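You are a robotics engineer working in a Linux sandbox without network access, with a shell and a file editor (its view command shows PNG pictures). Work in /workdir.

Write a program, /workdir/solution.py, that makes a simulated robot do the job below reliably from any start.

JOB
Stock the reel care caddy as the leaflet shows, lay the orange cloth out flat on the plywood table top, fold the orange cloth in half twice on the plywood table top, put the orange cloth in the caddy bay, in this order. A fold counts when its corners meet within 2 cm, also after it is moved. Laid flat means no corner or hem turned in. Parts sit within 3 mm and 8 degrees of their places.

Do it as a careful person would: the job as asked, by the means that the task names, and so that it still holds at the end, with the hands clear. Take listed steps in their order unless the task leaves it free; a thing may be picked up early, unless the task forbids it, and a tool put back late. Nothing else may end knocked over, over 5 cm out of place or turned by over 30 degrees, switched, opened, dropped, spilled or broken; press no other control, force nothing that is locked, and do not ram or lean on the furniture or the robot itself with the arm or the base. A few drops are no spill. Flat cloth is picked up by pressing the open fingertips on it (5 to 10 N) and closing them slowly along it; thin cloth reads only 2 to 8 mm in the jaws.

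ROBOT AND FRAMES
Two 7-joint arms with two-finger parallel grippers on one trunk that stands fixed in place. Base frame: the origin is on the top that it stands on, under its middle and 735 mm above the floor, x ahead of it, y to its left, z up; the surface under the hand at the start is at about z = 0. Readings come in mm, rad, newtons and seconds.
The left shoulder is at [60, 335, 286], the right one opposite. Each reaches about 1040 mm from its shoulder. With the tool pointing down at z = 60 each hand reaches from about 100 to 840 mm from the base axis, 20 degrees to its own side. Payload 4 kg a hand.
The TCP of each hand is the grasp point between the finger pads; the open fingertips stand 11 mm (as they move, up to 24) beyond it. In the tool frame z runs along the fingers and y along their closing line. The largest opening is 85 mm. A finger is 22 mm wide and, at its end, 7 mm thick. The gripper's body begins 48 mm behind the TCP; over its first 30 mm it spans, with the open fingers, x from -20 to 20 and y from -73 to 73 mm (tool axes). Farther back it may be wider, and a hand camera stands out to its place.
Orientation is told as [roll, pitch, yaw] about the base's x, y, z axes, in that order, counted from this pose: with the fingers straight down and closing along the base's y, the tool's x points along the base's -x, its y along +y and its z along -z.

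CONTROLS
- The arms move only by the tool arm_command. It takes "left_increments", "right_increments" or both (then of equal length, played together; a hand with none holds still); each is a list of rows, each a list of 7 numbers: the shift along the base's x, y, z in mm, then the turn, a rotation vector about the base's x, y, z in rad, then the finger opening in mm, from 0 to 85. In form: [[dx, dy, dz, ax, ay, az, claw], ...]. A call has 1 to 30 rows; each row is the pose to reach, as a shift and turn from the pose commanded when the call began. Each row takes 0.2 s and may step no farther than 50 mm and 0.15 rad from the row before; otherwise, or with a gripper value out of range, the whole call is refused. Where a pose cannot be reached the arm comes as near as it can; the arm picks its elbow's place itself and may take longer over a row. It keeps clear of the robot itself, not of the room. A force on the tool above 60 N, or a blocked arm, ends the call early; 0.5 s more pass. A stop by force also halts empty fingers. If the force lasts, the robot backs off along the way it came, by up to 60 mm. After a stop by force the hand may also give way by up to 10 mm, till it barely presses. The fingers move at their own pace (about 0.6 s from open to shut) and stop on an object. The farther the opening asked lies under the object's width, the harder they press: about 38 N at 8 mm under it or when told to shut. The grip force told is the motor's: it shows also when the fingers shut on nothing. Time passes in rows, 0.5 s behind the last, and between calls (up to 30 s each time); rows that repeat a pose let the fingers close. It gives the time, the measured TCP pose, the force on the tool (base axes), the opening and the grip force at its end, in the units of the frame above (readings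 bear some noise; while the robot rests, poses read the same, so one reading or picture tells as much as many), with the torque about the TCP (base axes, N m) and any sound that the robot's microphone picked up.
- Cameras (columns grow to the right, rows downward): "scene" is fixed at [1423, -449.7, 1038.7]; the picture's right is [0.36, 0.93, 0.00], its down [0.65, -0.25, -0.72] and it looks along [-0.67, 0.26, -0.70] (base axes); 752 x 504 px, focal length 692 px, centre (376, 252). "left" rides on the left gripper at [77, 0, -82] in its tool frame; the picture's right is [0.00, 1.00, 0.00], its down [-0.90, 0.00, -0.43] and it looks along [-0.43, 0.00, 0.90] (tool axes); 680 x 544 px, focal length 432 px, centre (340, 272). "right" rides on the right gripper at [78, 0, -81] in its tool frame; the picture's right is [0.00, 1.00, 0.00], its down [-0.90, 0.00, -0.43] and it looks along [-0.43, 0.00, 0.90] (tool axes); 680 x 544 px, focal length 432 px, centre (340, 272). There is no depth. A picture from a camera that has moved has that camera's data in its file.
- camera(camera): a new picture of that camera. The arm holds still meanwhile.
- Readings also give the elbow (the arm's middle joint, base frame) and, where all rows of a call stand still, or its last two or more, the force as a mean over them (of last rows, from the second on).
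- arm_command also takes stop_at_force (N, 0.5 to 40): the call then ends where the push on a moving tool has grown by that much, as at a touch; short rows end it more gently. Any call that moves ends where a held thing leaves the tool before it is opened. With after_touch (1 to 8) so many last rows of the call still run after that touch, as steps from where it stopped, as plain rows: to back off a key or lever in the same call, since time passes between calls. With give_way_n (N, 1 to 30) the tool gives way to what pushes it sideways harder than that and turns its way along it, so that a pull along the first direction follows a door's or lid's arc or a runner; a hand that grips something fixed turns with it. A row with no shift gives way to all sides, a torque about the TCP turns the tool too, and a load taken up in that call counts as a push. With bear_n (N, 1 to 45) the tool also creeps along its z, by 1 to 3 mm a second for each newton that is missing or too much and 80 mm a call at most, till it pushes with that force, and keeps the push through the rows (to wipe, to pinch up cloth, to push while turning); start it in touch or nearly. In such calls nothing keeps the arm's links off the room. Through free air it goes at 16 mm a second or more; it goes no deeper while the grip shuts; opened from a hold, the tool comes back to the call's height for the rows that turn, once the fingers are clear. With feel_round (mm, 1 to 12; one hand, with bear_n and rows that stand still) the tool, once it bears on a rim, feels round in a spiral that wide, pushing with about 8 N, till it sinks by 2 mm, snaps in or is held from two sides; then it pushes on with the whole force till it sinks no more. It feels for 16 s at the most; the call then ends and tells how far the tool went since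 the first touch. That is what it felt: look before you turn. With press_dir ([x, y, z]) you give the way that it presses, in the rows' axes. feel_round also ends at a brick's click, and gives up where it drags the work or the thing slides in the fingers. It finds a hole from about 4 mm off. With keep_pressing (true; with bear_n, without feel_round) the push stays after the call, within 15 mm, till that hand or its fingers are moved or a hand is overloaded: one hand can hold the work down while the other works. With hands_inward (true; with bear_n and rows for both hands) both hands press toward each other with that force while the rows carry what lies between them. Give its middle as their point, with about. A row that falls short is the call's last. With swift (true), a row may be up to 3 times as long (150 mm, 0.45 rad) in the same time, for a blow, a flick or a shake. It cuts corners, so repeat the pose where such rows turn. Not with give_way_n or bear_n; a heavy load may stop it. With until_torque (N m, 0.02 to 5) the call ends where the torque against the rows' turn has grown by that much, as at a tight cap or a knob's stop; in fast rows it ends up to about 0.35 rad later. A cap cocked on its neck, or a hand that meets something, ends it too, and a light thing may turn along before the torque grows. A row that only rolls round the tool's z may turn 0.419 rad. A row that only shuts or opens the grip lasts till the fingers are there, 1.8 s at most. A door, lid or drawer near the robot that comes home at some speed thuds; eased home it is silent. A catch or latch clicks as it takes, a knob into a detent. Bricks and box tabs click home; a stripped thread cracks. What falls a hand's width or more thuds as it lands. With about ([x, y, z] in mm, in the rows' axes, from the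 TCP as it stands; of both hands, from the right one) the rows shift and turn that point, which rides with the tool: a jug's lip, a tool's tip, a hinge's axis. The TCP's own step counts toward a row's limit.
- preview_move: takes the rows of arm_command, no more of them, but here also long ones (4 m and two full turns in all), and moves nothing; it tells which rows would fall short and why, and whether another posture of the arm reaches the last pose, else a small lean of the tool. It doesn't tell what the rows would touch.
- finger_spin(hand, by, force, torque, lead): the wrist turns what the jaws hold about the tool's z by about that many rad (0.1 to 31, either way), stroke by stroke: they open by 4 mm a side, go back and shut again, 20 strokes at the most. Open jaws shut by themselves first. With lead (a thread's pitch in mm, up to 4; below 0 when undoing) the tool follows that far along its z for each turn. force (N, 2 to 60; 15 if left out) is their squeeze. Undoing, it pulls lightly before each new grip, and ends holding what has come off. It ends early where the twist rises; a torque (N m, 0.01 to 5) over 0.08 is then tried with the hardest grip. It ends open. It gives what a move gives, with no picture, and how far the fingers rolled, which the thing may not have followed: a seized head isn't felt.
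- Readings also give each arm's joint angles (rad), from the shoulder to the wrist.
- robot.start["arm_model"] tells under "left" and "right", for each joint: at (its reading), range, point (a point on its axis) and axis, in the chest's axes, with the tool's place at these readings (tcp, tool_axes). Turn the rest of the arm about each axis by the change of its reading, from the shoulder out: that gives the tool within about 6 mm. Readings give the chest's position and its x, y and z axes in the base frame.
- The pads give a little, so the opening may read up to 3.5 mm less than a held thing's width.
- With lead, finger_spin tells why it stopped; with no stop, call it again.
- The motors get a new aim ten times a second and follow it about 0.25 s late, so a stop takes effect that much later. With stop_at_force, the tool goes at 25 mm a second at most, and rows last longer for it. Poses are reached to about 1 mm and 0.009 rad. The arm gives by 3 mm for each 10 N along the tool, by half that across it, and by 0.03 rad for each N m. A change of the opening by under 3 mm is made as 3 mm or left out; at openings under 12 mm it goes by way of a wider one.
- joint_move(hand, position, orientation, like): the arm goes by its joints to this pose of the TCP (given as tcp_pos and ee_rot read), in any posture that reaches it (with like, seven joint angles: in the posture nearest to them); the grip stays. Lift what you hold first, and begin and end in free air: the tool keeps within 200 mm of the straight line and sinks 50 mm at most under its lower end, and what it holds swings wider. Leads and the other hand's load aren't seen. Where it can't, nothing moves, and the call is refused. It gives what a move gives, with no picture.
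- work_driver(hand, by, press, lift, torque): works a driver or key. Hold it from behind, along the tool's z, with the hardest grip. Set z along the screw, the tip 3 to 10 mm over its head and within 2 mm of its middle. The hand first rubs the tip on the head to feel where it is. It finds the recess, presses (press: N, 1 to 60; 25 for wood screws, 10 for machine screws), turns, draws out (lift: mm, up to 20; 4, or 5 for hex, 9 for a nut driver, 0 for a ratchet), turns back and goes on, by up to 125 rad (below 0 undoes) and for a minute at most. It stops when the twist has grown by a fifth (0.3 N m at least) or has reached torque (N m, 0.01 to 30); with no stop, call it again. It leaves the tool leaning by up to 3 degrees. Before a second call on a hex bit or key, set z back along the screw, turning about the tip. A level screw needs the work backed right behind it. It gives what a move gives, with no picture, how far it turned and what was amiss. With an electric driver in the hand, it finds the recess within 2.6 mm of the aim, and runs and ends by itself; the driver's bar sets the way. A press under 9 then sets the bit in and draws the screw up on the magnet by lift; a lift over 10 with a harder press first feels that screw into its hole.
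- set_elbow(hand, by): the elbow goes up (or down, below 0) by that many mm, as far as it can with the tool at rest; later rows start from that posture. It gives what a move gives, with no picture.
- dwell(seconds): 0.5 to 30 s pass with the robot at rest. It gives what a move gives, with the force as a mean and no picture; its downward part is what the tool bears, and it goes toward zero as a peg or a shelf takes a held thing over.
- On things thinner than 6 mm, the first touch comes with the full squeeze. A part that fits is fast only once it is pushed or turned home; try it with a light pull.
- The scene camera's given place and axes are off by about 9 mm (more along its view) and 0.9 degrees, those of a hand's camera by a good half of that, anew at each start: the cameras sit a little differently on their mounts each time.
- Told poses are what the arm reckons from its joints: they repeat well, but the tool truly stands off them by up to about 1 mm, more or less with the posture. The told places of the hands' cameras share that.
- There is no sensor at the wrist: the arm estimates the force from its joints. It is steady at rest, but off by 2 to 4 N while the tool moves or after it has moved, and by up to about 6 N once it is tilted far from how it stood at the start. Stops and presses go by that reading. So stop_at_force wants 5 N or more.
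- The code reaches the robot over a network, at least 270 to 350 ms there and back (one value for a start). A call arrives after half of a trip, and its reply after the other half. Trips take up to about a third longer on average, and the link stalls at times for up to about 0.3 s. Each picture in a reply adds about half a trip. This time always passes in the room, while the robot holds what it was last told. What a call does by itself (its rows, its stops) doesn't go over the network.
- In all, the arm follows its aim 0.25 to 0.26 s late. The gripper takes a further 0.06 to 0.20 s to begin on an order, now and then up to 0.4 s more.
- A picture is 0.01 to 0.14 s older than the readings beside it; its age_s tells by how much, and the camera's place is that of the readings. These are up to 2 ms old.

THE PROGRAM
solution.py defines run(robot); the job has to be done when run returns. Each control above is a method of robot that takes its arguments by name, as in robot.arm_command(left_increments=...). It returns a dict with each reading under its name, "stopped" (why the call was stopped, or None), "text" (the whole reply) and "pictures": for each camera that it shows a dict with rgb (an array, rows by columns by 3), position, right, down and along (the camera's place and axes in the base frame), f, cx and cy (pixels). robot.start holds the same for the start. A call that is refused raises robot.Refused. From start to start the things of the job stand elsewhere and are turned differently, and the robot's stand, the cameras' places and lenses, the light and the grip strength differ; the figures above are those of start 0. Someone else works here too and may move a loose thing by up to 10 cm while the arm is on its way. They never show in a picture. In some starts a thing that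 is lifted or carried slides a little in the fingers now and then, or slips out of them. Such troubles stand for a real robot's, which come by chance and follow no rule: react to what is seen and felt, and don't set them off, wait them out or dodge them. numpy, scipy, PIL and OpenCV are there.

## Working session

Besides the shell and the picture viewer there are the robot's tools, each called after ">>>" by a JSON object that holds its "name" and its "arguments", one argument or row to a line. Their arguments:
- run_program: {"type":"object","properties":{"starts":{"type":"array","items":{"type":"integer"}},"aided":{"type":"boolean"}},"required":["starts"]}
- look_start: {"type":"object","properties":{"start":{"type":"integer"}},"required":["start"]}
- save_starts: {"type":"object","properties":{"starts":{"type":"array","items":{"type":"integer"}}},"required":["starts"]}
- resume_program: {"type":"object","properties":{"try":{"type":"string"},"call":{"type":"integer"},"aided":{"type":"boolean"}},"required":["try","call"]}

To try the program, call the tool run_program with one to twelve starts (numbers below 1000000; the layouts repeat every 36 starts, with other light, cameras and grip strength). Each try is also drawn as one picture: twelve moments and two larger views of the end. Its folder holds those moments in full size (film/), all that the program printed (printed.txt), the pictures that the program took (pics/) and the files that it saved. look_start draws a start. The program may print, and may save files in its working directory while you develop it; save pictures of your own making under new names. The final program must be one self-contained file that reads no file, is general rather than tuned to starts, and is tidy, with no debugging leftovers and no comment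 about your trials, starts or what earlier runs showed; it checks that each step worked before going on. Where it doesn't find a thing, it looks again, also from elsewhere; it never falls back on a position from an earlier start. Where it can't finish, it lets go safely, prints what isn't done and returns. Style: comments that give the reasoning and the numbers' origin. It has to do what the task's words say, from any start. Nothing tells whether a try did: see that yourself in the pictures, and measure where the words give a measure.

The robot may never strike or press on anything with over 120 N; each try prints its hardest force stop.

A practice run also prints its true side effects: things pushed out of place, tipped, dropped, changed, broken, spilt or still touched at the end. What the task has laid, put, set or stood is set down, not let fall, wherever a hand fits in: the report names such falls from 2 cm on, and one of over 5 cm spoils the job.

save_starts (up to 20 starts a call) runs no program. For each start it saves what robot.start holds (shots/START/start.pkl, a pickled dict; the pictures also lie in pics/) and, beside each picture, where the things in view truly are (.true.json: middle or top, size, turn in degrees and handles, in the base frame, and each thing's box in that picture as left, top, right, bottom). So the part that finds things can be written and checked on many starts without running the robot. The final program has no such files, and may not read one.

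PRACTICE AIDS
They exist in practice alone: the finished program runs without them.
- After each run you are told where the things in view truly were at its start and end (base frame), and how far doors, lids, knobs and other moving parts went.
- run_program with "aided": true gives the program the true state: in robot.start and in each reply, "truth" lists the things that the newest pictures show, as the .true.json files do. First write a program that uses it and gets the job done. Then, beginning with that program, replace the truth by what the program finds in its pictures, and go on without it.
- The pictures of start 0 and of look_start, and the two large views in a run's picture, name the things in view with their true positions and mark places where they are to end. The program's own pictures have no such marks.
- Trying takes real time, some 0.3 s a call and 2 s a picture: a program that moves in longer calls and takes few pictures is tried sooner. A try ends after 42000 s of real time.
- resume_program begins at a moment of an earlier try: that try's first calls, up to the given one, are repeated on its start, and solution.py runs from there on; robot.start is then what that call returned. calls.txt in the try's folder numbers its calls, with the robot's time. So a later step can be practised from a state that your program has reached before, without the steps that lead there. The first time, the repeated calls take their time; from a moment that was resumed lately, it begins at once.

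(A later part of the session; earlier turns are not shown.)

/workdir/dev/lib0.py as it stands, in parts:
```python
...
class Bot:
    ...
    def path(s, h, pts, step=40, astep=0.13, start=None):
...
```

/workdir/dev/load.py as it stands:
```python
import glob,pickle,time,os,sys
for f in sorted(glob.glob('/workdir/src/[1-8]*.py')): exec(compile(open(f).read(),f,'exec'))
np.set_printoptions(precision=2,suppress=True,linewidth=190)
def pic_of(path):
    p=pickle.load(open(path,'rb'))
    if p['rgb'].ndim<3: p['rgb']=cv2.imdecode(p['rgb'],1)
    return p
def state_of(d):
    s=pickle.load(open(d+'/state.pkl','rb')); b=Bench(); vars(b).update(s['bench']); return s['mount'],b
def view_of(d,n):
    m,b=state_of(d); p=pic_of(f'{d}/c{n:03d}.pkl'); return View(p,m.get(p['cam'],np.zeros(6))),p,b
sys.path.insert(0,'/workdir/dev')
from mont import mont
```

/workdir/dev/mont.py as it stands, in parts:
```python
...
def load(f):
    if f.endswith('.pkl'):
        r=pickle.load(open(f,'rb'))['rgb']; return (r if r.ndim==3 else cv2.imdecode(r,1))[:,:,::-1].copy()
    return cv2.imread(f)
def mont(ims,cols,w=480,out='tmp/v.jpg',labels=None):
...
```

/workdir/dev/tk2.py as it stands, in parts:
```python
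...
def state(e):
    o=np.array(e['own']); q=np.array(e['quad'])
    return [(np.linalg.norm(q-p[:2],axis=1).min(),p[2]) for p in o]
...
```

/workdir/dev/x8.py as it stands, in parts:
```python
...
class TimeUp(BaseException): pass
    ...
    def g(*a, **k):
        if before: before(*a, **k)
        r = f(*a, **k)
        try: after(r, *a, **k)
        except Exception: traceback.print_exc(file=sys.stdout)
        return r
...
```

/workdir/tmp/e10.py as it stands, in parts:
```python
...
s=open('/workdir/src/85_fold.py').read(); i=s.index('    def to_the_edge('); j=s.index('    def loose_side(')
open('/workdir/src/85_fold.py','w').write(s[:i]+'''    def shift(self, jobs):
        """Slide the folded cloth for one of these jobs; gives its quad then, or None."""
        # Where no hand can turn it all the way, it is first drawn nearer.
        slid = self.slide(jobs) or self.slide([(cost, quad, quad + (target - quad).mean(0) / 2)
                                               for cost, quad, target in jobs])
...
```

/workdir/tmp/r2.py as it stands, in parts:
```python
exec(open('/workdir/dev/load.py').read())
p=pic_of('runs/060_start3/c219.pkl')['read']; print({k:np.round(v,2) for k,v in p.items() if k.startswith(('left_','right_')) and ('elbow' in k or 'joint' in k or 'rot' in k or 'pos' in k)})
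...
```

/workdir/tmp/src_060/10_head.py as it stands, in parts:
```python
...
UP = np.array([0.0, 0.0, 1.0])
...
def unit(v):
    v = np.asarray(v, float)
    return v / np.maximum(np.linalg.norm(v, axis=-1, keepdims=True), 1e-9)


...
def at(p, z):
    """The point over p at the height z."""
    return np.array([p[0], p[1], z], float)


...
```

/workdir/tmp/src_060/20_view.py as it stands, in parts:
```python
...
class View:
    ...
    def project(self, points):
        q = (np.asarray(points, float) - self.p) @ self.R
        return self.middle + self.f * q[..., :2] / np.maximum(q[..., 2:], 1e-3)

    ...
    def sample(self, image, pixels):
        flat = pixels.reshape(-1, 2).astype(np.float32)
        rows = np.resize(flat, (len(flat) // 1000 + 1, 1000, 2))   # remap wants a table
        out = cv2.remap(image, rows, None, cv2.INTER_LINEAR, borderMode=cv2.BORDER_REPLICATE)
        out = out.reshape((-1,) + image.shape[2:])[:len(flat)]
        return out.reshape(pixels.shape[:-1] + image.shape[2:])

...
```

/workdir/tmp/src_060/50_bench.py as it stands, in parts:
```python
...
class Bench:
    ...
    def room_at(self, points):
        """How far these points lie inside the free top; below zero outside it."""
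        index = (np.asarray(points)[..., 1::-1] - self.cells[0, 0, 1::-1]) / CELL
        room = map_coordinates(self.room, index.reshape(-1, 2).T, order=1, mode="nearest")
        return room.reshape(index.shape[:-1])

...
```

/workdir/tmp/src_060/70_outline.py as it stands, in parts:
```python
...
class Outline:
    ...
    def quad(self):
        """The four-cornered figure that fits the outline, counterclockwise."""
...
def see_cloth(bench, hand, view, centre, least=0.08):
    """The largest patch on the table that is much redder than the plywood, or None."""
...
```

```bash
cd /workdir; cat dev/f1.py | head -50; cat dev/mont.py
```

```text
"""each first fold: corner heights when flat, by layer; which hem of the last spread became the lower layer; gaps"""
import sys,json,glob,re,numpy as np
rows=[]
import os
for d in [d for d in sorted(glob.glob('/workdir/runs/'+(sys.argv[1] if len(sys.argv)>1 else '0[4-9]*'))) if os.path.exists(d+'/log.txt')]:
    flat=None; held=None; lands=[]; lane=None; pend=None; ns=0; sw=0
    for l in open(d+'/log.txt'):
        if l.startswith('NOTE spread'):
            m=re.search(r'middle=array\(\[([^\]]*)\].*trail=array\(\[([^\]]*)\]',l); pend=[np.array(eval('['+g+']'))[:2] for g in m.groups()]; ns+=1; sw=0
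        if l.startswith('NOTE sweep'): sw+=1
        if not l.startswith('EV '): continue
        e=json.loads(l[3:]); k=e['kind']
        if k=='look' and e.get('own'):
            o=np.array(e['own'])
            if pend is not None: held=set(np.argsort((o[:,:2]-pend[0])@pend[1])[:2].tolist()); pend=None
            if e['open']>0.9: flat=o; ftop=e['top']; lands=[]; fn=e['n']
        if k=='landed' and e.get('own'): lands.append(np.array(e['own'])); ln=e['lane']
        if k=='folded' and e['L']>200 and lands and e.get('own'):
            o=np.array(e['own']); p=1 if np.linalg.norm(o[0]-o[1])<np.linalg.norm(o[0]-o[3]) else 3
            pairs=[(0,p),(2,4-p)]; A=(0,4-p); B=(p,2)
            tr=o.mean(0)[:2]-ln[:2]; tr/=np.linalg.norm(tr)
            # lower half: the one that lay toward -trail, given that the held line turns by < 90 deg
            ax=(flat[list(A)].mean(0)-flat[list(B)].mean(0))[:2]; ax/=np.linalg.norm(ax)
            lo,up=(A,B) if ax@tr<0 else (B,A)
            if abs(ax@tr)<0.3: lo,up=(A,B) if o[list(A),2].sum()<o[list(B),2].sum() else (B,A)
            which='?' if held is None else {2:'held',0:'trail',1:'side'}[len(held&set(lo))]
            f=lambda q:[int(round((q[u,:2]-q[w,:2])@tr)) for w,u in zip(lo,up)]
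            print('%4d,%4d tr%4d '%(ln[0],ln[1],np.degrees(np.arctan2(tr[1],tr[0])))+'%-7s #%d n%2d w%d %-5s flat lo%-8s up%-8s top%2d | lower short: 1st %-9s end %-9s z lo%-8s up%-8s G%s'%(d[14:].replace('start',''),fn,ns,sw,which,flat[list(lo),2].astype(int).tolist(),flat[list(up),2].astype(int).tolist(),ftop,f(lands[0]),f(o),o[list(lo),2].astype(int).tolist(),o[list(up),2].astype(int).tolist(),[int(np.linalg.norm(o[w]-o[u])) for w,u in zip(lo,up)]))
            lands=[]
import sys,pickle,cv2,numpy as np,glob
def load(f):
    if f.endswith('.pkl'):
        r=pickle.load(open(f,'rb'))['rgb']; return (r if r.ndim==3 else cv2.imdecode(r,1))[:,:,::-1].copy()
    return cv2.imread(f)
def mont(ims,cols,w=480,out='tmp/v.jpg',labels=None):
    h=int(w*ims[0].shape[0]/ims[0].shape[1]); o=[]
    for k,im in enumerate(ims):
        s=min(w/im.shape[1],h/im.shape[0]); r=cv2.resize(im,None,fx=s,fy=s,interpolation=cv2.INTER_AREA if s<1 else cv2.INTER_CUBIC)
        c=np.zeros((h,w,3),np.uint8); r=r[:h,:w]; c[:r.shape[0],:r.shape[1]]=r
        if labels: cv2.putText(c,labels[k],(4,14),0,0.5,(0,0,0),3); cv2.putText(c,labels[k],(4,14),0,0.5,(255,255,255),1)
        o.append(c)
    while len(o)%cols: o.append(np.zeros((h,w,3),np.uint8))
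    cv2.imwrite(out,np.vstack([np.hstack(o[i:i+cols]) for i in range(0,len(o),cols)]),[1,90])
if __name__=='__main__':
    cols=int(sys.argv[1]); w=int(sys.argv[2]); fs=sys.argv[3:]
    mont([load(f) for f in fs],cols,w,labels=[f.replace('runs/','').replace('_start','s').replace('.pkl','').replace('pics/','').replace('.png','') for f in fs])
```

```bash
cd /workdir; cat > dev/k1.py <<'E'
"""strip corners: crops, with where the lower corner lies"""
exec(open('/workdir/dev/load.py').read())
import json
DATA=[]
for d in [d for d in sorted(glob.glob('/workdir/runs/0[4-9]*')) if os.path.exists(d+'/log.txt') and os.path.exists(d+'/state.pkl')]:
    lands=[]; flat=None; infold=False
    for l in open(d+'/log.txt'):
        if not l.startswith('EV '): continue
        e=json.loads(l[3:]); k=e['kind']
        if k=='look' and e.get('own') and e['open']>0.9: flat=np.array(e['own']); lands=[]
        if k=='look': lastlook=e
        if k=='landed' and e.get('own'): lands.append(e); ln=e['lane']
        if k=='folded' and e['L']>200 and lands and e.get('own') and flat is not None:
            o=np.array(e['own']); p=1 if np.linalg.norm(o[0]-o[1])<np.linalg.norm(o[0]-o[3]) else 3
            A=(0,4-p); B=(p,2); tr=o.mean(0)[:2]-ln[:2]; tr/=np.linalg.norm(tr)
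            ax=(flat[list(A)].mean(0)-flat[list(B)].mean(0))[:2]; ax/=np.linalg.norm(ax)
            lo,up=(A,B) if ax@tr<0 else (B,A)
            if abs(ax@tr)<0.3: lo,up=(A,B) if o[list(A),2].sum()<o[list(B),2].sum() else (B,A)
            for j in (0,1):
                w,u=o[lo[j]],o[up[j]]; side=unit(at(o[up[1-j]]-u,0)); back=np.cross(UP,side); back*=np.sign(back[:2]@-tr)
                if os.path.exists(f"{d}/c{e['n']:03d}.pkl"):
                    DATA.append(dict(d=d,n=e['n'],ok=e['ok'],u=u,w=w,side=side,back=back,off=np.array([(w-u)@side,(w-u)@back]),lo=lo[j],excess=e['excess']))
            lands=[]
def crop(x,half=40,res=0.5):
    v,p,b=view_of(x['d'],x['n']); s,t=np.meshgrid(*[np.arange(-15,2*half-15,res)]*2)
    pts=at(x['u'],2)+s[...,None]*x['side']+t[...,None]*x['back']
    return v.sample(v.rgb,v.project(pts))
if __name__=='__main__':
    tuck=[x for x in DATA if x['off'].sum()>17 and x['off'].min()>-2 and x['ok']]; good=[x for x in DATA if np.hypot(*x['off'])<10 and x['ok']]
    print(len(DATA),len(tuck),len(good)); print([(x['d'][-11:],x['off'].round().tolist(),x['u'][2],x['w'][2]) for x in tuck])
    ims=[];labels=[]
    for x in tuck[:16]+good[::max(1,len(good)//16)][:16]:
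        c=crop(x).astype(float); g=c.mean(2); m=np.median(g[60:,60:]); c=np.clip((c-c[60:,60:].mean((0,1)))*3+128,0,255).astype(np.uint8)
        ims.append(np.ascontiguousarray(c[:,:,::-1])); labels.append('%s %d,%d z%d'%(x['d'][14:].replace('_start','s'),*x['off'],x['u'][2]))
    mont(ims,8,170,labels=labels)
E
python3 dev/k1.py
```

```text
124 7 63
[('051_start15', [13.0, 35.0], np.float64(3.0), np.float64(1.0)), ('052_start19', [9.0, 64.0], np.float64(3.0), np.float64(4.0)), ('/052_start9', [13.0, 8.0], np.float64(10.0), np.float64(1.0)), ('/053_start1', [3.0, 32.0], np.float64(1.0), np.float64(1.0)), ('/053_start8', [8.0, 10.0], np.float64(8.0), np.float64(1.0)), ('060_start34', [16.0, 8.0], np.float64(7.0), np.float64(1.0)), ('/060_start5', [21.0, 16.0], np.float64(1.0), np.float64(1.0))]
```

View /workdir/tmp/v.jpg

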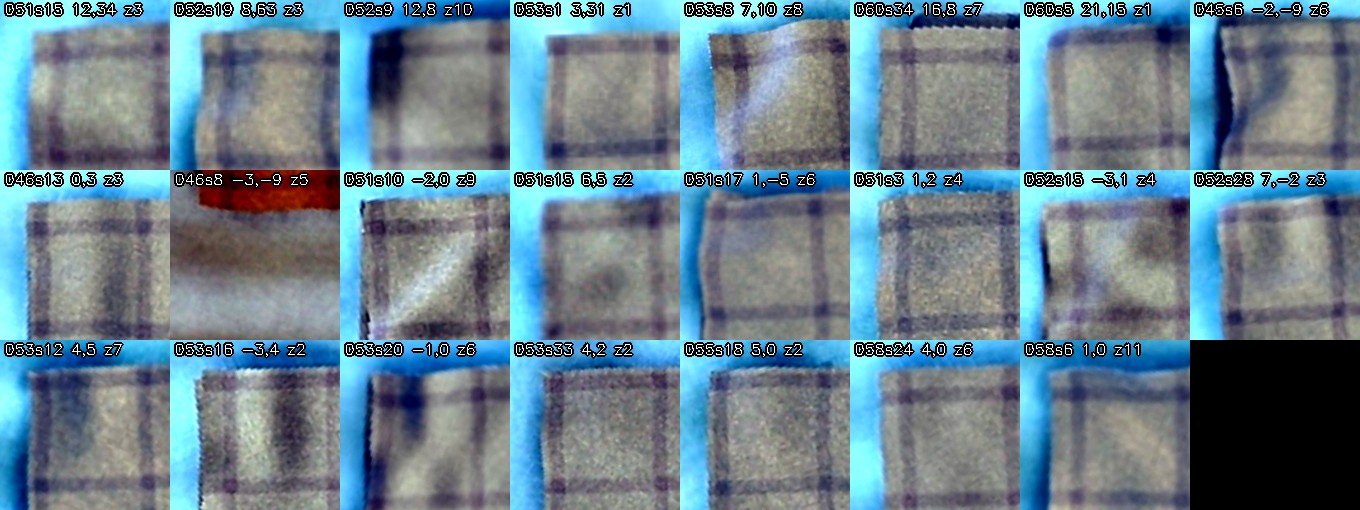

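```bash
cd /workdir; cat > tmp/r3.py <<'E'
exec(open('/workdir/dev/load.py').read())
ims=[]
for n in (375,385,400):
    v,p,b=view_of('runs/060_start15',n); s=pickle.load(open('runs/060_start15/state_end.pkl','rb')); vars(b).update(s['bench'])
    c=np.mean([t['own_corners'] for t in p['truth'] if t['name']=='orange cloth'][0],0); mid=[t for t in p['truth'] if t['name']=='orange cloth'][0]['middle']
    ol=see_cloth(b,p['cam'],v,at(mid,0)); im=np.ascontiguousarray(v.rgb[:,:,::-1]).copy()
    cv2.polylines(im,[v.project(ol.border).astype(np.int32)],True,(0,255,0),1); cv2.polylines(im,[v.project(ol.quad()).astype(np.int32)],True,(255,0,0),1)
    x,y=v.project(ol.centre).astype(int); ims.append(im[max(y-160,0):y+160,x-180:x+180]); print(b.room_at(ol.quad()))
mont(ims,3,450)
E
python3 tmp/r3.py; grep -h '"gauge"' runs/058_start*/log.txt | cut -c1-130; grep -h '"curls"' runs/060_start{5,34,12,8}/log.txt | cut -c1-260
```

```text
EV {"kind": "gauge", "n": 433, "t": 1109, "says": false, "reads": [3.5, 3.1, 2.4], "gap": 34.40930106817051, "before": [[352.0, -4
EV {"kind": "gauge", "n": 444, "t": 1122, "says": true, "reads": [4.1, 4.4, 2.0], "gap": 29.832867780352597, "before": [[504.0, -4
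EV {"kind": "gauge", "n": 468, "t": 1173, "says": false, "reads": [3.1, 3.1, 2.7], "gap": 41.7612260356422, "before": [[406.0, -42
EV {"kind": "gauge", "n": 316, "t": 770, "says": false, "reads": [3.2, 3.2, 2.9], "gap": 27.586228448267445, "before": [[392.0, -4
EV {"kind": "gauge", "n": 291, "t": 705, "says": true, "reads": [3.9, 4.5, 3.6], "gap": 11.045361017187261, "before": [[401.0, -41
EV {"kind": "curls", "n": 241, "t": 562, "seen": [10.5, 4.5, 1.0, -2.0], "true": [15.0, 1.0, 1.0, 2.0], "quad": [[568.83, -216.91], [868.85, -245.33], [894.06, 67.84], [584.88, 86.73]]}
EV {"kind": "curls", "n": 209, "t": 504, "seen": [15.5, -0.5, -1.0, -1.0], "true": [20.0, 3.0, 1.0, 1.0], "quad": [[635.31, -211.14], [939.59, -229.17], [963.91, 82.93], [649.68, 96.32]]}
EV {"kind": "curls", "n": 317, "t": 778, "seen": [1.5, 0.5, 11.5, -1.0], "true": [1.0, 1.0, 16.0, 1.0], "quad": [[626.86, -208.84], [938.07, -229.46], [958.06, 86.36], [646.87, 101.18]]}
EV {"kind": "curls", "n": 198, "t": 460, "seen": [-0.5, 0.5, 0.5, 0.0], "true": [3.0, 6.0, 1.0, 1.0], "quad": [[630.39, -195.16], [934.38, -198.56], [941.32, 112.83], [625.77, 113.79]]}Traceback (most recent call last):
  File "/workdir/tmp/r3.py", line 5, in <module>
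    c=np.mean([t['own_corners'] for t in p['truth'] if t['name']=='orange cloth'][0],0); mid=[t for t in p['truth'] if t['name']=='orange cloth'][0]['middle']
                                                                                             ~~~~~~~~~~~~~~~~~~~~~~~~~~~~~~~~~~~~~~~~~~~~~~~~~~~~~~~^^^^^^^^^^
KeyError: 'middle'
```

View /workdir/tmp/v.jpg

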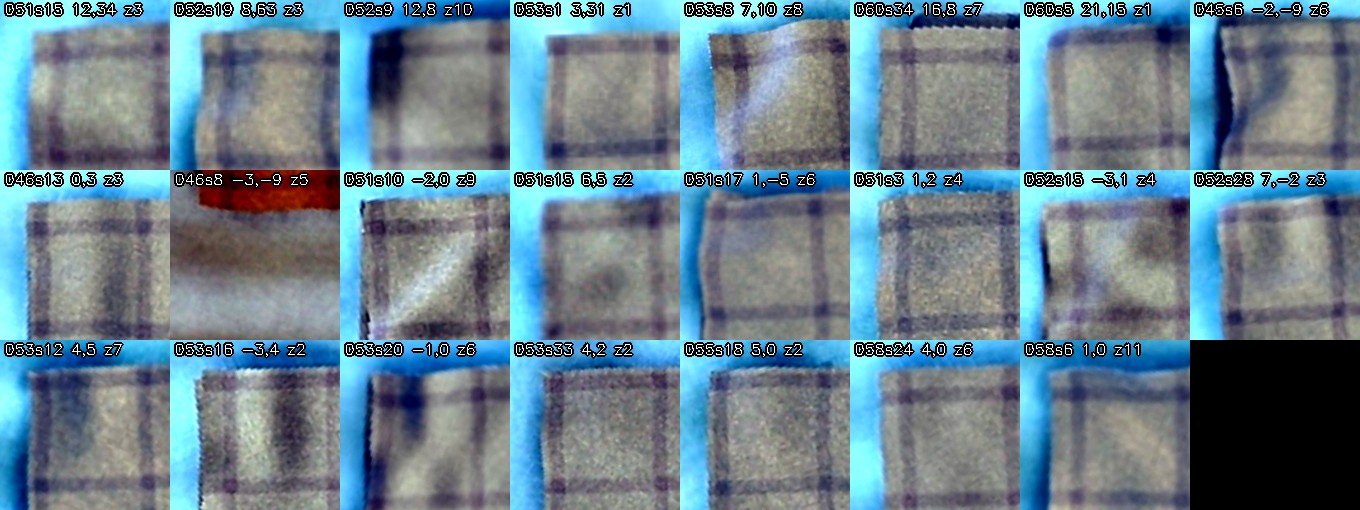

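```bash
cd /workdir; sed -i "s/; mid=\[t for t in p\['truth'\].*/; mid=c+[0,100,0]/" tmp/r3.py; python3 tmp/r3.py
```

```text
[104.17 113.63 121.   194.07]
[-29.77 -17.18 103.96 137.64]
[-31.47 -16.77 100.73 138.62]
```

View /workdir/tmp/v.jpg

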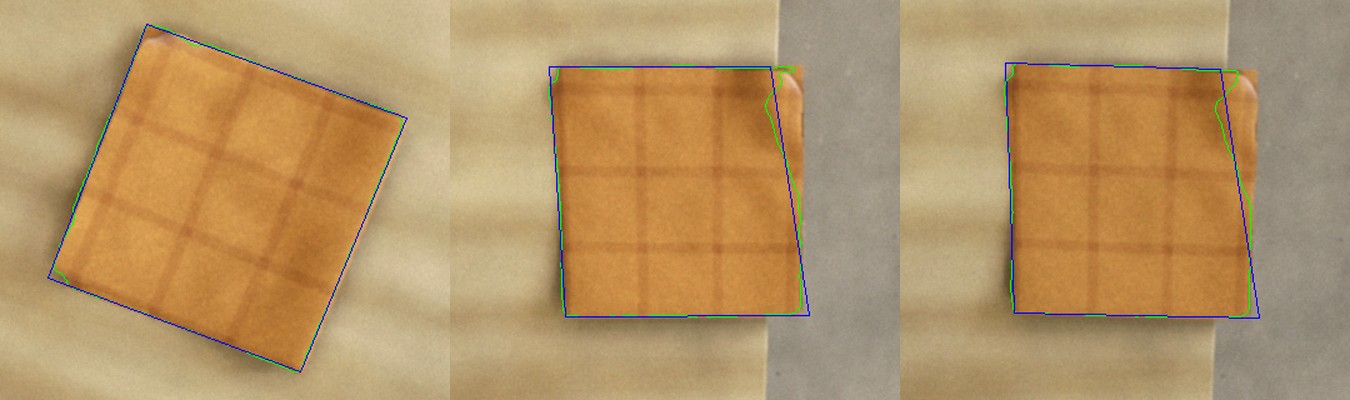

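```bash
cd /workdir; cat > dev/k2.py <<'E'
exec(open('/workdir/dev/load.py').read())
import json
R=[]
for d in [d for d in sorted(glob.glob('/workdir/runs/0[5-9]*')) if os.path.exists(d+'/log.txt') and os.path.exists(d+'/state.pkl')]:
    lands=[]; flat=None; cur=None
    for l in open(d+'/log.txt'):
        if not l.startswith('EV '): continue
        e=json.loads(l[3:]); k=e['kind']
        if k=='look' and e.get('own') and e['open']>0.9: flat=np.array(e['own']); fq=np.array(e['quad']); lands=[]; fn=e['n']
        if k=='curls': cur=(np.array(e['seen']),flat,np.array(e['quad']))
        if k=='landed' and e.get('own'): lands.append(e); ln=e['lane']
        if k=='folded' and e['L']>200 and lands and e.get('own') and flat is not None:
            o=np.array(e['own']); p=1 if np.linalg.norm(o[0]-o[1])<np.linalg.norm(o[0]-o[3]) else 3
            A=(0,4-p); B=(p,2); tr=o.mean(0)[:2]-ln[:2]; tr/=np.linalg.norm(tr)
            ax=(flat[list(A)].mean(0)-flat[list(B)].mean(0))[:2]; ax/=np.linalg.norm(ax)
            lo,up=(A,B) if ax@tr<0 else (B,A)
            if abs(ax@tr)<0.3: lo,up=(A,B) if o[list(A),2].sum()<o[list(B),2].sum() else (B,A)
            for j in (0,1):
                w,u=o[lo[j]],o[up[j]]; side=unit(at(o[up[1-j]]-u,0)); back=np.cross(UP,side); back*=np.sign(back[:2]@-tr)
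                f=flat[lo[j]]; q=fq[np.linalg.norm(fq-f[:2],axis=1).argmin()]; inw=unit(fq.mean(0)-q)
                seen=cur[0][np.linalg.norm(cur[2]-cur[1][lo[j],:2],axis=1).argmin()] if cur else np.nan
                l0=np.array(lands[0]['own']); 
                R.append((round((w-u)@side),round((w-u)@back),d[14:].replace('_start','s'),fn,'c%d'%lo[j],'z%d'%f[2],'short %.0f'%((f[:2]-q)@inw),'seen %.1f'%seen,'1st',round((l0[lo[j]]-l0[up[j]])@side),round((l0[lo[j]]-l0[up[j]])@back),e['ok']))
            lands=[]; cur=None
for r in sorted(R,key=lambda r:-(r[0]+r[1]))[:22]: print(*r)
g=[r for r in R if np.hypot(r[0],r[1])<12]; print(len(R),len(g))
import collections
print(collections.Counter(r[4] for r in g)); print(sorted(float(r[6][6:]) for r in g)); print(sorted((float(r[7][5:]),r[5]) for r in g if r[7]!='seen nan'))
E
python3 dev/k2.py
```

```text
9 64 052s19 404 c1 z11 short 3 seen nan 1st 8 65 True
42 18 052s13 310 c3 z2 short 11 seen nan 1st 64 14 False
-9 63 053s4 267 c1 z1 short 6 seen nan 1st 12 92 False
13 35 051s15 205 c1 z8 short 3 seen nan 1st 16 31 True
21 16 060s5 225 c1 z15 short 8 seen 10.5 1st 20 17 True
3 32 053s1 185 c1 z6 short -1 seen nan 1st 3 32 True
-3 29 053s1 185 c0 z1 short 1 seen nan 1st -2 32 True
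16 8 060s34 227 c1 z19 short 5 seen 15.5 1st 11 25 True
-7 29 058s10 358 c2 z3 short 2 seen 1.0 1st -6 1 True
13 8 052s9 384 c1 z4 short -1 seen nan 1st 5 12 True
-9 29 058s0 322 c1 z1 short -1 seen -0.5 1st -2 45 True
8 10 053s8 370 c3 z1 short 1 seen nan 1st 13 17 True
-3 20 051s17 181 c0 z8 short 2 seen nan 1st -5 26 True
11 4 051s28 327 c3 z10 short 4 seen nan 1st 11 4 False
4 10 053s16 202 c1 z13 short 1 seen nan 1st 4 9 True
7 6 051s15 205 c2 z3 short 2 seen nan 1st 5 8 True
14 -1 058s9 268 c1 z11 short 0 seen 7.0 1st 11 -2 False
19 -7 052s0 330 c1 z4 short 8 seen nan 1st 17 0 False
7 5 053s21 229 c1 z12 short 8 seen nan 1st 7 11 True
11 0 051s24 342 c3 z1 short 7 seen nan 1st 21 1 True
4 6 053s12 268 c3 z15 short 4 seen nan 1st -17 3 True
7 2 053s14 191 c1 z1 short -1 seen nan 1st 8 2 True
110 68
Counter({'c1': 23, 'c3': 16, 'c0': 15, 'c2': 14})
[-4.0, -3.0, -3.0, -3.0, -3.0, -3.0, -3.0, -3.0, -2.0, -2.0, -2.0, -2.0, -2.0, -2.0, -1.0, -1.0, -1.0, -1.0, -1.0, -1.0, -0.0, -0.0, -0.0, 0.0, -0.0, -0.0, 0.0, 0.0, -0.0, 0.0, 1.0, 1.0, 1.0, 1.0, 1.0, 2.0, 2.0, 2.0, 2.0, 2.0, 2.0, 2.0, 2.0, 3.0, 3.0, 3.0, 3.0, 4.0, 4.0, 4.0, 4.0, 4.0, 5.0, 6.0, 6.0, 7.0, 7.0, 7.0, 8.0, 8.0, 8.0, 8.0, 9.0, 9.0, 11.0, 11.0, 14.0, 14.0]
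[(-3.5, 'z1'), (-2.0, 'z1'), (-2.0, 'z2'), (-1.5, 'z1'), (-1.5, 'z1'), (-1.0, 'z1'), (-1.0, 'z1'), (-1.0, 'z1'), (-1.0, 'z1'), (-0.5, 'z3'), (0.0, 'z1'), (0.5, 'z1'), (1.0, 'z1'), (1.0, 'z2'), (1.0, 'z3'), (1.5, 'z1'), (2.0, 'z7'), (3.5, 'z2'), (4.0, 'z7'), (6.0, 'z12'), (6.5, 'z10'), (8.0, 'z1'), (11.5, 'z4'), (13.0, 'z21'), (19.5, 'z10')]
```

```bash
cd /workdir; python3 - <<'E'
import pickle,glob,numpy as np
for s,lo,hi in (('31',125,190),('2',120,200)):
  for f in sorted(glob.glob(f'/workdir/runs/060_start{s}/c*.pkl')):
    if lo<int(f[-7:-4])<hi:
        T={x['name']:x for x in pickle.load(open(f,'rb'))['truth'] or []}
        print(s,f[-7:-4],[(n[:12],{k:np.round(v).tolist() for k,v in T[n].items() if k not in('name','box','size','handles','own_corners') and not isinstance(v,(str,dict)) and 'box' not in k and 'size' not in k}) for n in ('caddy leaflet','caddy bay') if n in T])
E
sed -n '/"stocked"/,/#187 /p' runs/060_start2/log.txt | grep -v EV | cut -c1-200 | tail -42
```

```text
31 126 [('caddy leafle', {'centre': [462.0, -62.0, 133.0], 'yaw': -41.0, 'tilt': 0, 'foot_top_z': [0.0, 265.0]}), ('caddy bay', {'top': [258.0, -236.0, 8.0], 'yaw': -43.0})]
31 129 [('caddy leafle', {'centre': [462.0, -62.0, 133.0], 'yaw': -41.0, 'tilt': 0, 'foot_top_z': [0.0, 265.0]}), ('caddy bay', {'top': [258.0, -236.0, 8.0], 'yaw': -43.0})]
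31 132 [('caddy leafle', {'centre': [462.0, -62.0, 133.0], 'yaw': -41.0, 'tilt': 0, 'foot_top_z': [0.0, 265.0]}), ('caddy bay', {'top': [258.0, -236.0, 8.0], 'yaw': -43.0})]
31 139 [('caddy leafle', {'centre': [462.0, -62.0, 133.0], 'yaw': -41.0, 'tilt': 0, 'foot_top_z': [0.0, 265.0]}), ('caddy bay', {'top': [258.0, -236.0, 8.0], 'yaw': -43.0})]
31 142 [('caddy leafle', {'centre': [462.0, -62.0, 133.0], 'yaw': -41.0, 'tilt': 0, 'foot_top_z': [0.0, 265.0]}), ('caddy bay', {'top': [258.0, -236.0, 8.0], 'yaw': -43.0})]
31 145 [('caddy leafle', {'centre': [462.0, -62.0, 133.0], 'yaw': -41.0, 'tilt': 0, 'foot_top_z': [0.0, 265.0]}), ('caddy bay', {'top': [258.0, -236.0, 8.0], 'yaw': -43.0})]
31 148 [('caddy leafle', {'centre': [462.0, -62.0, 133.0], 'yaw': -41.0, 'tilt': 0, 'foot_top_z': [0.0, 265.0]}), ('caddy bay', {'top': [258.0, -236.0, 8.0], 'yaw': -43.0})]
31 152 [('caddy leafle', {'centre': [462.0, -62.0, 133.0], 'yaw': -41.0, 'tilt': 0, 'foot_top_z': [0.0, 265.0]}), ('caddy bay', {'top': [259.0, -236.0, 8.0], 'yaw': -43.0})]
31 160 [('caddy leafle', {'centre': [462.0, -62.0, 133.0], 'yaw': -41.0, 'tilt': 0, 'foot_top_z': [0.0, 265.0]}), ('caddy bay', {'top': [259.0, -236.0, 8.0], 'yaw': -43.0})]
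31 162 [('caddy bay', {'top': [259.0, -236.0, 8.0], 'yaw': -43.0})]
31 171 [('caddy leafle', {'centre': [511.0, -302.0, 133.0], 'yaw': -62.0, 'tilt': 0, 'foot_top_z': [0.0, 266.0]}), ('caddy bay', {'top': [214.0, -290.0, 8.0], 'yaw': -63.0})]
31 185 [('caddy leafle', {'centre': [543.0, -338.0, 133.0], 'yaw': -64.0, 'tilt': 0, 'foot_top_z': [0.0, 265.0]}), ('caddy bay', {'top': [213.0, -295.0, 8.0], 'yaw': -69.0})]
31 187 [('caddy bay', {'top': [213.0, -295.0, 8.0], 'yaw': -69.0})]
2 126 [('caddy leafle', {'centre': [477.0, 276.0, 133.0], 'yaw': 0.0, 'tilt': 0, 'foot_top_z': [0.0, 265.0]}), ('caddy bay', {'top': [445.0, -28.0, 8.0], 'yaw': 0.0})]
2 128 [('caddy leafle', {'centre': [477.0, 276.0, 133.0], 'yaw': 0.0, 'tilt': 0, 'foot_top_z': [0.0, 265.0]}), ('caddy bay', {'top': [445.0, -28.0, 8.0], 'yaw': 0.0})]
2 131 [('caddy leafle', {'centre': [477.0, 276.0, 133.0], 'yaw': 0.0, 'tilt': 0, 'foot_top_z': [0.0, 265.0]}), ('caddy bay', {'top': [445.0, -28.0, 8.0], 'yaw': 0.0})]
2 134 [('caddy leafle', {'centre': [477.0, 276.0, 133.0], 'yaw': 0.0, 'tilt': 0, 'foot_top_z': [0.0, 265.0]}), ('caddy bay', {'top': [445.0, -28.0, 8.0], 'yaw': 0.0})]
2 138 [('caddy leafle', {'centre': [477.0, 276.0, 133.0], 'yaw': 0.0, 'tilt': 0, 'foot_top_z': [0.0, 265.0]}), ('caddy bay', {'top': [445.0, -28.0, 8.0], 'yaw': 0.0})]
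2 144 [('caddy leafle', {'centre': [477.0, 276.0, 133.0], 'yaw': 0.0, 'tilt': 0, 'foot_top_z': [0.0, 265.0]}), ('caddy bay', {'top': [445.0, -28.0, 8.0], 'yaw': 0.0})]
2 146 [('caddy leafle', {'centre': [477.0, 276.0, 133.0], 'yaw': 0.0, 'tilt': 0, 'foot_top_z': [0.0, 265.0]}), ('caddy bay', {'top': [445.0, -28.0, 8.0], 'yaw': 0.0})]
2 156 [('caddy bay', {'top': [445.0, -28.0, 8.0], 'yaw': 0.0})]
2 187 [('caddy leafle', {'centre': [477.0, 276.0, 133.0], 'yaw': 0.0, 'tilt': 0, 'foot_top_z': [0.0, 265.0]}), ('caddy bay', {'top': [439.0, -17.0, 8.0], 'yaw': -2.0})]
  #154 358s/1335r   | l [793.5  73.  122.2] F[-2  0  1] w47.7 g0 q3,5,6,7 [-0.3 -0.   0.5  0.5] ez527 | r [820.  -48.4 121.3] F[-2 -1  1] w48.1 g0 q3,5,6,7 [-0.1  0.2  1.  -0.3] ez455
NOTE pinch False [47.7, 48.1] [[793.34, 72.25, 25.27, -0.66, 0.48, -0.38, 40.0], [818.93, -45.13, 25.41, 0.17, 0.36, 0.06, 40.0]]
NOTE laid False False
  #155 363s/1348r   | l [699.8  76.2 451.5] F[0 0 1] w85.3 g0 q3,5,6,7 [-0.1  0.   1.4 -0. ] ez629 | r [ 408.7 -605.1  449.5] F[0 2 2] w84.8 g0 q3,5,6,7 [ 0.1 -0.   1.8  0. ] ez683
  #156 picture left
NOTE spread -0.11 [(array([799.,  74.]), -51), (array([830., -32.]), 51)] Lane(middle=array([650., -30.,   0.]), heading=np.float64(-1.5707963267948966), trail=array([ 1.,  0., -0.])) over -0.4
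  #157 379s/1396r   | l [797.9  74.3 146.1] F[-2  2  2] w39.7 g0 q3,5,6,7 [-0.1  0.   1.   0.3] ez492 | r [828.  -38.6 146. ] F[-3 -1  0] w39.7 g0 q3,5,6,7 [-0.5 -0.1  1.   1. ] ez430
  #158 381s/1407r   | l [797.6  75.5  46.1] F[-1  2  1] w39.7 g0 q3,5,6,7 [-0.1  0.   0.8  0.3] ez453 | r [827.5 -37.9  46.6] F[ 0 -1  0] w39.7 g0 q3,5,6,7 [-0.5 -0.1  1.   1.1] ez372
  #159 383s/1433r   | l [799.   73.6  30.9] F[-1  0  2] w39.7 g0 q3,5,6,7 [-0.1  0.   0.8  0.3] ez445 | r [827.1 -38.8  31.4] F[-1 -1  3] w39.7 g0 q3,5,6,7 [-0.5 -0.1  1.   1.1] ez364
  #160 387s/1483r  {'bear_n': 8, 'press_dir': [0, 0, -1]} | l [794.3  63.9  27.5] F[-2  2  8] w2.7 g11 q3,5,6,7 [-0.1  0.   0.8  0.3] ez448 | r [818.9 -34.6  27.8] F[ 0 -2  8] w11.1 g31 q3,5,6,7 [-0.5
  #161 388s/1501r   | l [790.8  62.8  31.6] F[-2  2  2] w2.3 g10 q3,5,6,7 [-0.1  0.   0.8  0.3] ez451 | r [815.4 -34.3  32.5] F[-1 -2  0] w10.7 g31 q3,5,6,7 [-0.5 -0.1  0.9  1.1] ez379
NOTE pinch True [2.3, 10.7] [[798.11, 74.53, 25.41, -0.61, 0.3, -0.21, 40.0], [827.15, -38.34, 25.27, 1.18, 0.23, 0.57, 40.0]]
  #162 391s/1547r  {'stop_at_force': 6} | l [788.4 113.3  65.5] F[2 0 1] w2.3 g11 q3,5,6,7 [-0.1  0.1  1.1  0.3] ez443 | r [835.4 -68.4  64.7] F[-2  2 -1] w10.5 g30 q3,5,6,7 [-0.2  0.2  0.9  0.8] ez43
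NOTE stretch 190 (200.0,)
  #163 395s/1599r   | l [782.6 112.2 362.5] F[-3  1  1] w2.3 g10 q3,5,6,7 [-0.1  0.1  1.2  0.3] ez584 | r [829.2 -70.1 359. ] F[-2  0  1] w10.1 g30 q3,5,6,7 [-0.2  0.2  1.   0.8] ez575
  #164 397s/1617r  {'stop_at_force': 6} | l [781.7 115.3 362. ] F[0 0 2] w2.3 g11 q3,5,6,7 [-0.1  0.1  1.2  0.3] ez584 | r [829.6 -70.8 359.4] F[-3  1  0] w10.1 g30 q3,5,6,7 [-0.2  0.2  1.   0.8] ez57
  #165 398s/1636r  {'stop_at_force': 6} | l [779.8 117.5 362.1] F[-1 -1  1] w2.3 g10 q3,5,6,7 [-0.1  0.1  1.2  0.3] ez585 | r [829.4 -72.5 359.9] F[-3  2  0] w10.1 g30 q3,5,6,7 [-0.2  0.2  1.   0.8] e
  #166 400s/1655r  {'stop_at_force': 6} | l [779.7 118.4 362. ] F[-3 -2  1] w2.3 g10 q3,5,6,7 [-0.1  0.1  1.2  0.3] ez586 | r [829.8 -71.9 360.7] F[-3  2  1] w10.1 g30 q3,5,6,7 [-0.2  0.2  1.   0.8] e
  #167 401s/1675r  {'stop_at_force': 6} | l [779.4 120.  361.9] F[-1 -1  1] w2.3 g11 q3,5,6,7 [-0.1  0.1  1.3  0.3] ez584 | r [829.2 -71.5 360.1] F[-2  2  0] w10.1 g30 q3,5,6,7 [-0.2  0.2  1.   0.8] e
  #168 403s/1699r  {'stop_at_force': 6} | l [779.3 120.6 362.6] F[-2  0  0] w2.3 g10 q3,5,6,7 [-0.1  0.1  1.3  0.3] ez584 | r [829.2 -70.8 360.5] F[-2  3  0] w10.1 g29 q3,5,6,7 [-0.2  0.2  1.   0.8] e
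  #169 404s/1718r  {'stop_at_force': 6} | l [779.8 121.2 362.1] F[-1 -1  2] w2.3 g10 q3,5,6,7 [-0.1  0.1  1.2  0.3] ez585 | r [829.1 -70.  359.5] F[-2  2  0] w10.1 g29 q3,5,6,7 [-0.2  0.2  0.9  0.8] e
  #170 406s/1741r  {'stop_at_force': 6} | l [779.7 121.6 361.7] F[-1 -3  1] w2.3 g10 q3,5,6,7 [-0.1  0.1  1.3  0.3] ez584 | r [828.7 -70.  359.9] F[-2  1  1] w10.1 g30 q3,5,6,7 [-0.2  0.2  0.9  0.8] e
  #171 407s/1764r  {'stop_at_force': 6} | l [778.9 122.3 363.2] F[-1 -2  2] w2.3 g11 q3,5,6,7 [-0.1  0.1  1.3  0.3] ez584 | r [829.1 -69.3 359.9] F[-2  3  0] w10.1 g30 q3,5,6,7 [-0.2  0.2  1.   0.8] e
NOTE stretch 194 (403.0,)
  #172 411s/1814r   | l [1000.    69.1  336. ] F[-2  0  1] w2.3 g10 q3,5,6,7 [-0.1  0.2  0.2  0.5] ez480 | r [1000.6 -127.4  338.9] F[-2  1 -1] w10.1 g28 q3,5,6,7 [-0.1  0.2  0.4  0.6] ez489
  #173 412s/1829r dwell {'seconds': 0.5}
  #174 416s/1864r   | l [815.5  64.5 170.5] F[-1  2  1] w2.3 g10 q3,5,6,7 [-0.1  0.1  1.   0.5] ez499 | r [ 816.3 -123.8  170.8] F[-2  0  1] w10.1 g30 q3,5,6,7 [-0.1  0.1  1.1  0.6] ez500
  #175 422s/1917r   | l [688.7  60.1  64.4] F[-3 -1  2] w2.3 g10 q3,5,6,7 [ 0.3 -0.9 -0.4  1.2] ez538 | r [ 690.  -120.4   63.4] F[-2  0  1] w10.1 g29 q3,5,6,7 [ 0.7  0.1 -0.3  0.1] ez509
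  #176 423s/1937r   | l [650.1  61.   37.1] F[-2  0  1] w2.3 g10 q3,5,6,7 [ 0.1 -0.9 -0.6  1.1] ez530 | r [ 649.3 -120.8   37.5] F[-2  0  2] w10.1 g29 q3,5,6,7 [ 0.7  0.  -0.5  0.1] ez492
  #177 424s/1956r   | l [635.3  60.   33.7] F[ 1 -1  2] w2.3 g10 q3,5,6,7 [ 0.1 -0.8 -0.6  1.1] ez532 | r [ 635.2 -120.8   33. ] F[-1  0  1] w10.1 g28 q3,5,6,7 [ 0.7 -0.  -0.5  0.1] ez487
NOTE landing [[635.3, 60.0, 33.7, -0.9, 0.87, -0.0, 0.0], [635.2, -120.8, 33.0, 0.89, 0.88, -0.0, 0.0]]
  #178 426s/1977r   | l [634.4  59.5  29.7] F[-5 -2 10] w2.3 g10 q3,5,6,7 [ 0.1 -0.8 -0.6  1.1] ez529 | r [ 635.6 -120.3   32. ] F[-3 -1 13] w9.7 g28 q3,5,6,7 [ 0.7 -0.  -0.5  0.1] ez491
  #179 430s/2048r  {'bear_n': 5, 'press_dir': [0, 0, -1]} | l [641.2  69.2  39.2] F[-4  0  4] w48.3 g0 q3,5,6,7 [ 0.1 -0.8 -0.6  1.1] ez537 | r [ 642.9 -129.4   35.2] F[-2  1  4] w48.3 g0 q3,5,6,7 [ 0
  #180 432s/2080r   | l [642.2  69.5 137.4] F[-1  0  0] w48.7 g0 q3,5,6,7 [ 0.3 -1.1 -0.4  1.4] ez603 | r [ 642.4 -130.9  133.1] F[-3  0 -1] w48.3 g0 q3,5,6,7 [ 0.8  0.1 -0.3  0.1] ez579
NOTE laid False False
  #181 435s/2090r   | l [642.4  69.8 450. ] F[-1  0  2] w48.7 g0 q3,5,6,7 [-0.2 -2.3 -0.8  3. ] ez688 | r [ 641.6 -130.8  450.4] F[-3  0  0] w48.3 g0 q3,5,6,7 [0.8 0.2 0.6 0.3] ez692
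  #182 445s/2120r joint_move  | l [499.7 399.8 449.6] F[-2  1  1] w48.7 g0 q3,5,6,7 [ 0.  -0.   1.8  0. ] ez682
  #183 450s/2135r joint_move  | r [ 410.3 -604.7  450.4] F[0 1 1] w48.3 g0 q3,5,6,7 [ 0.8 -0.3  1.9  0.2] ez673
  #184 451s/2139r joint_move  | r [ 410.3 -604.8  450.1] F[0 1 1] w48.3 g0 q3,5,6,7 [ 0.8 -0.3  1.9  0.2] ez673
  #185 452s/2142r set_elbow {'by': 13.414878517073845} | r [ 410.3 -604.8  450.2] F[0 1 1] w48.3 g0 q3,5,6,7 [ 0.8 -0.3  1.9  0.2] ez673
  #186 456s/2152r   | l [500.1 399.8 450.6] F[1 0 0] w85.3 g0 q3,5,6,7 [ 0.  -0.   1.8  0. ] ez681 | r [663.1 -83.2 454.5] F[-2  0  0] w85.3 g0 q3,5,6,7 [ 0.4 -0.3  1.5  0.1] ez639
  #187 picture right
```

```bash
cd /workdir; wc -l src/*; cat dev/sub.py; cat dev/build.sh
```

```text
    81 src/10_head.py
    52 src/20_view.py
   186 src/25_arms.py
   136 src/30_caddy.py
   260 src/40_parts.py
   344 src/50_bench.py
   361 src/60_stock.py
   157 src/70_outline.py
   379 src/75_plan.py
   198 src/77_edge.py
   173 src/80_handling.py
   196 src/82_spread.py
   177 src/85_fold.py
    43 src/90_run.py
  2743 total
def sub(path, a, b, n=1):
    path='/workdir/src/'+path if '/' not in path else path
    s=open(path).read(); assert s.count(a)>=1,(path,a); assert n==0 or s.count(a)==n,(a,s.count(a)); open(path,'w').write(s.replace(a,b))
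#!/bin/bash
# build.sh [dev experiment file]: without 'final', the dev harness is appended
cd /workdir
python3 -c "
import glob
open('solution.py','w').write('\n\n\n'.join(open(f).read().strip('\n') for f in sorted(glob.glob('src/*.py')))+'\n')"
if [ "$1" != final ]; then cat dev/hook.py $@ >> solution.py; fi
python3 -c "import solution" && rm -rf __pycache__ && wc -l solution.py
```

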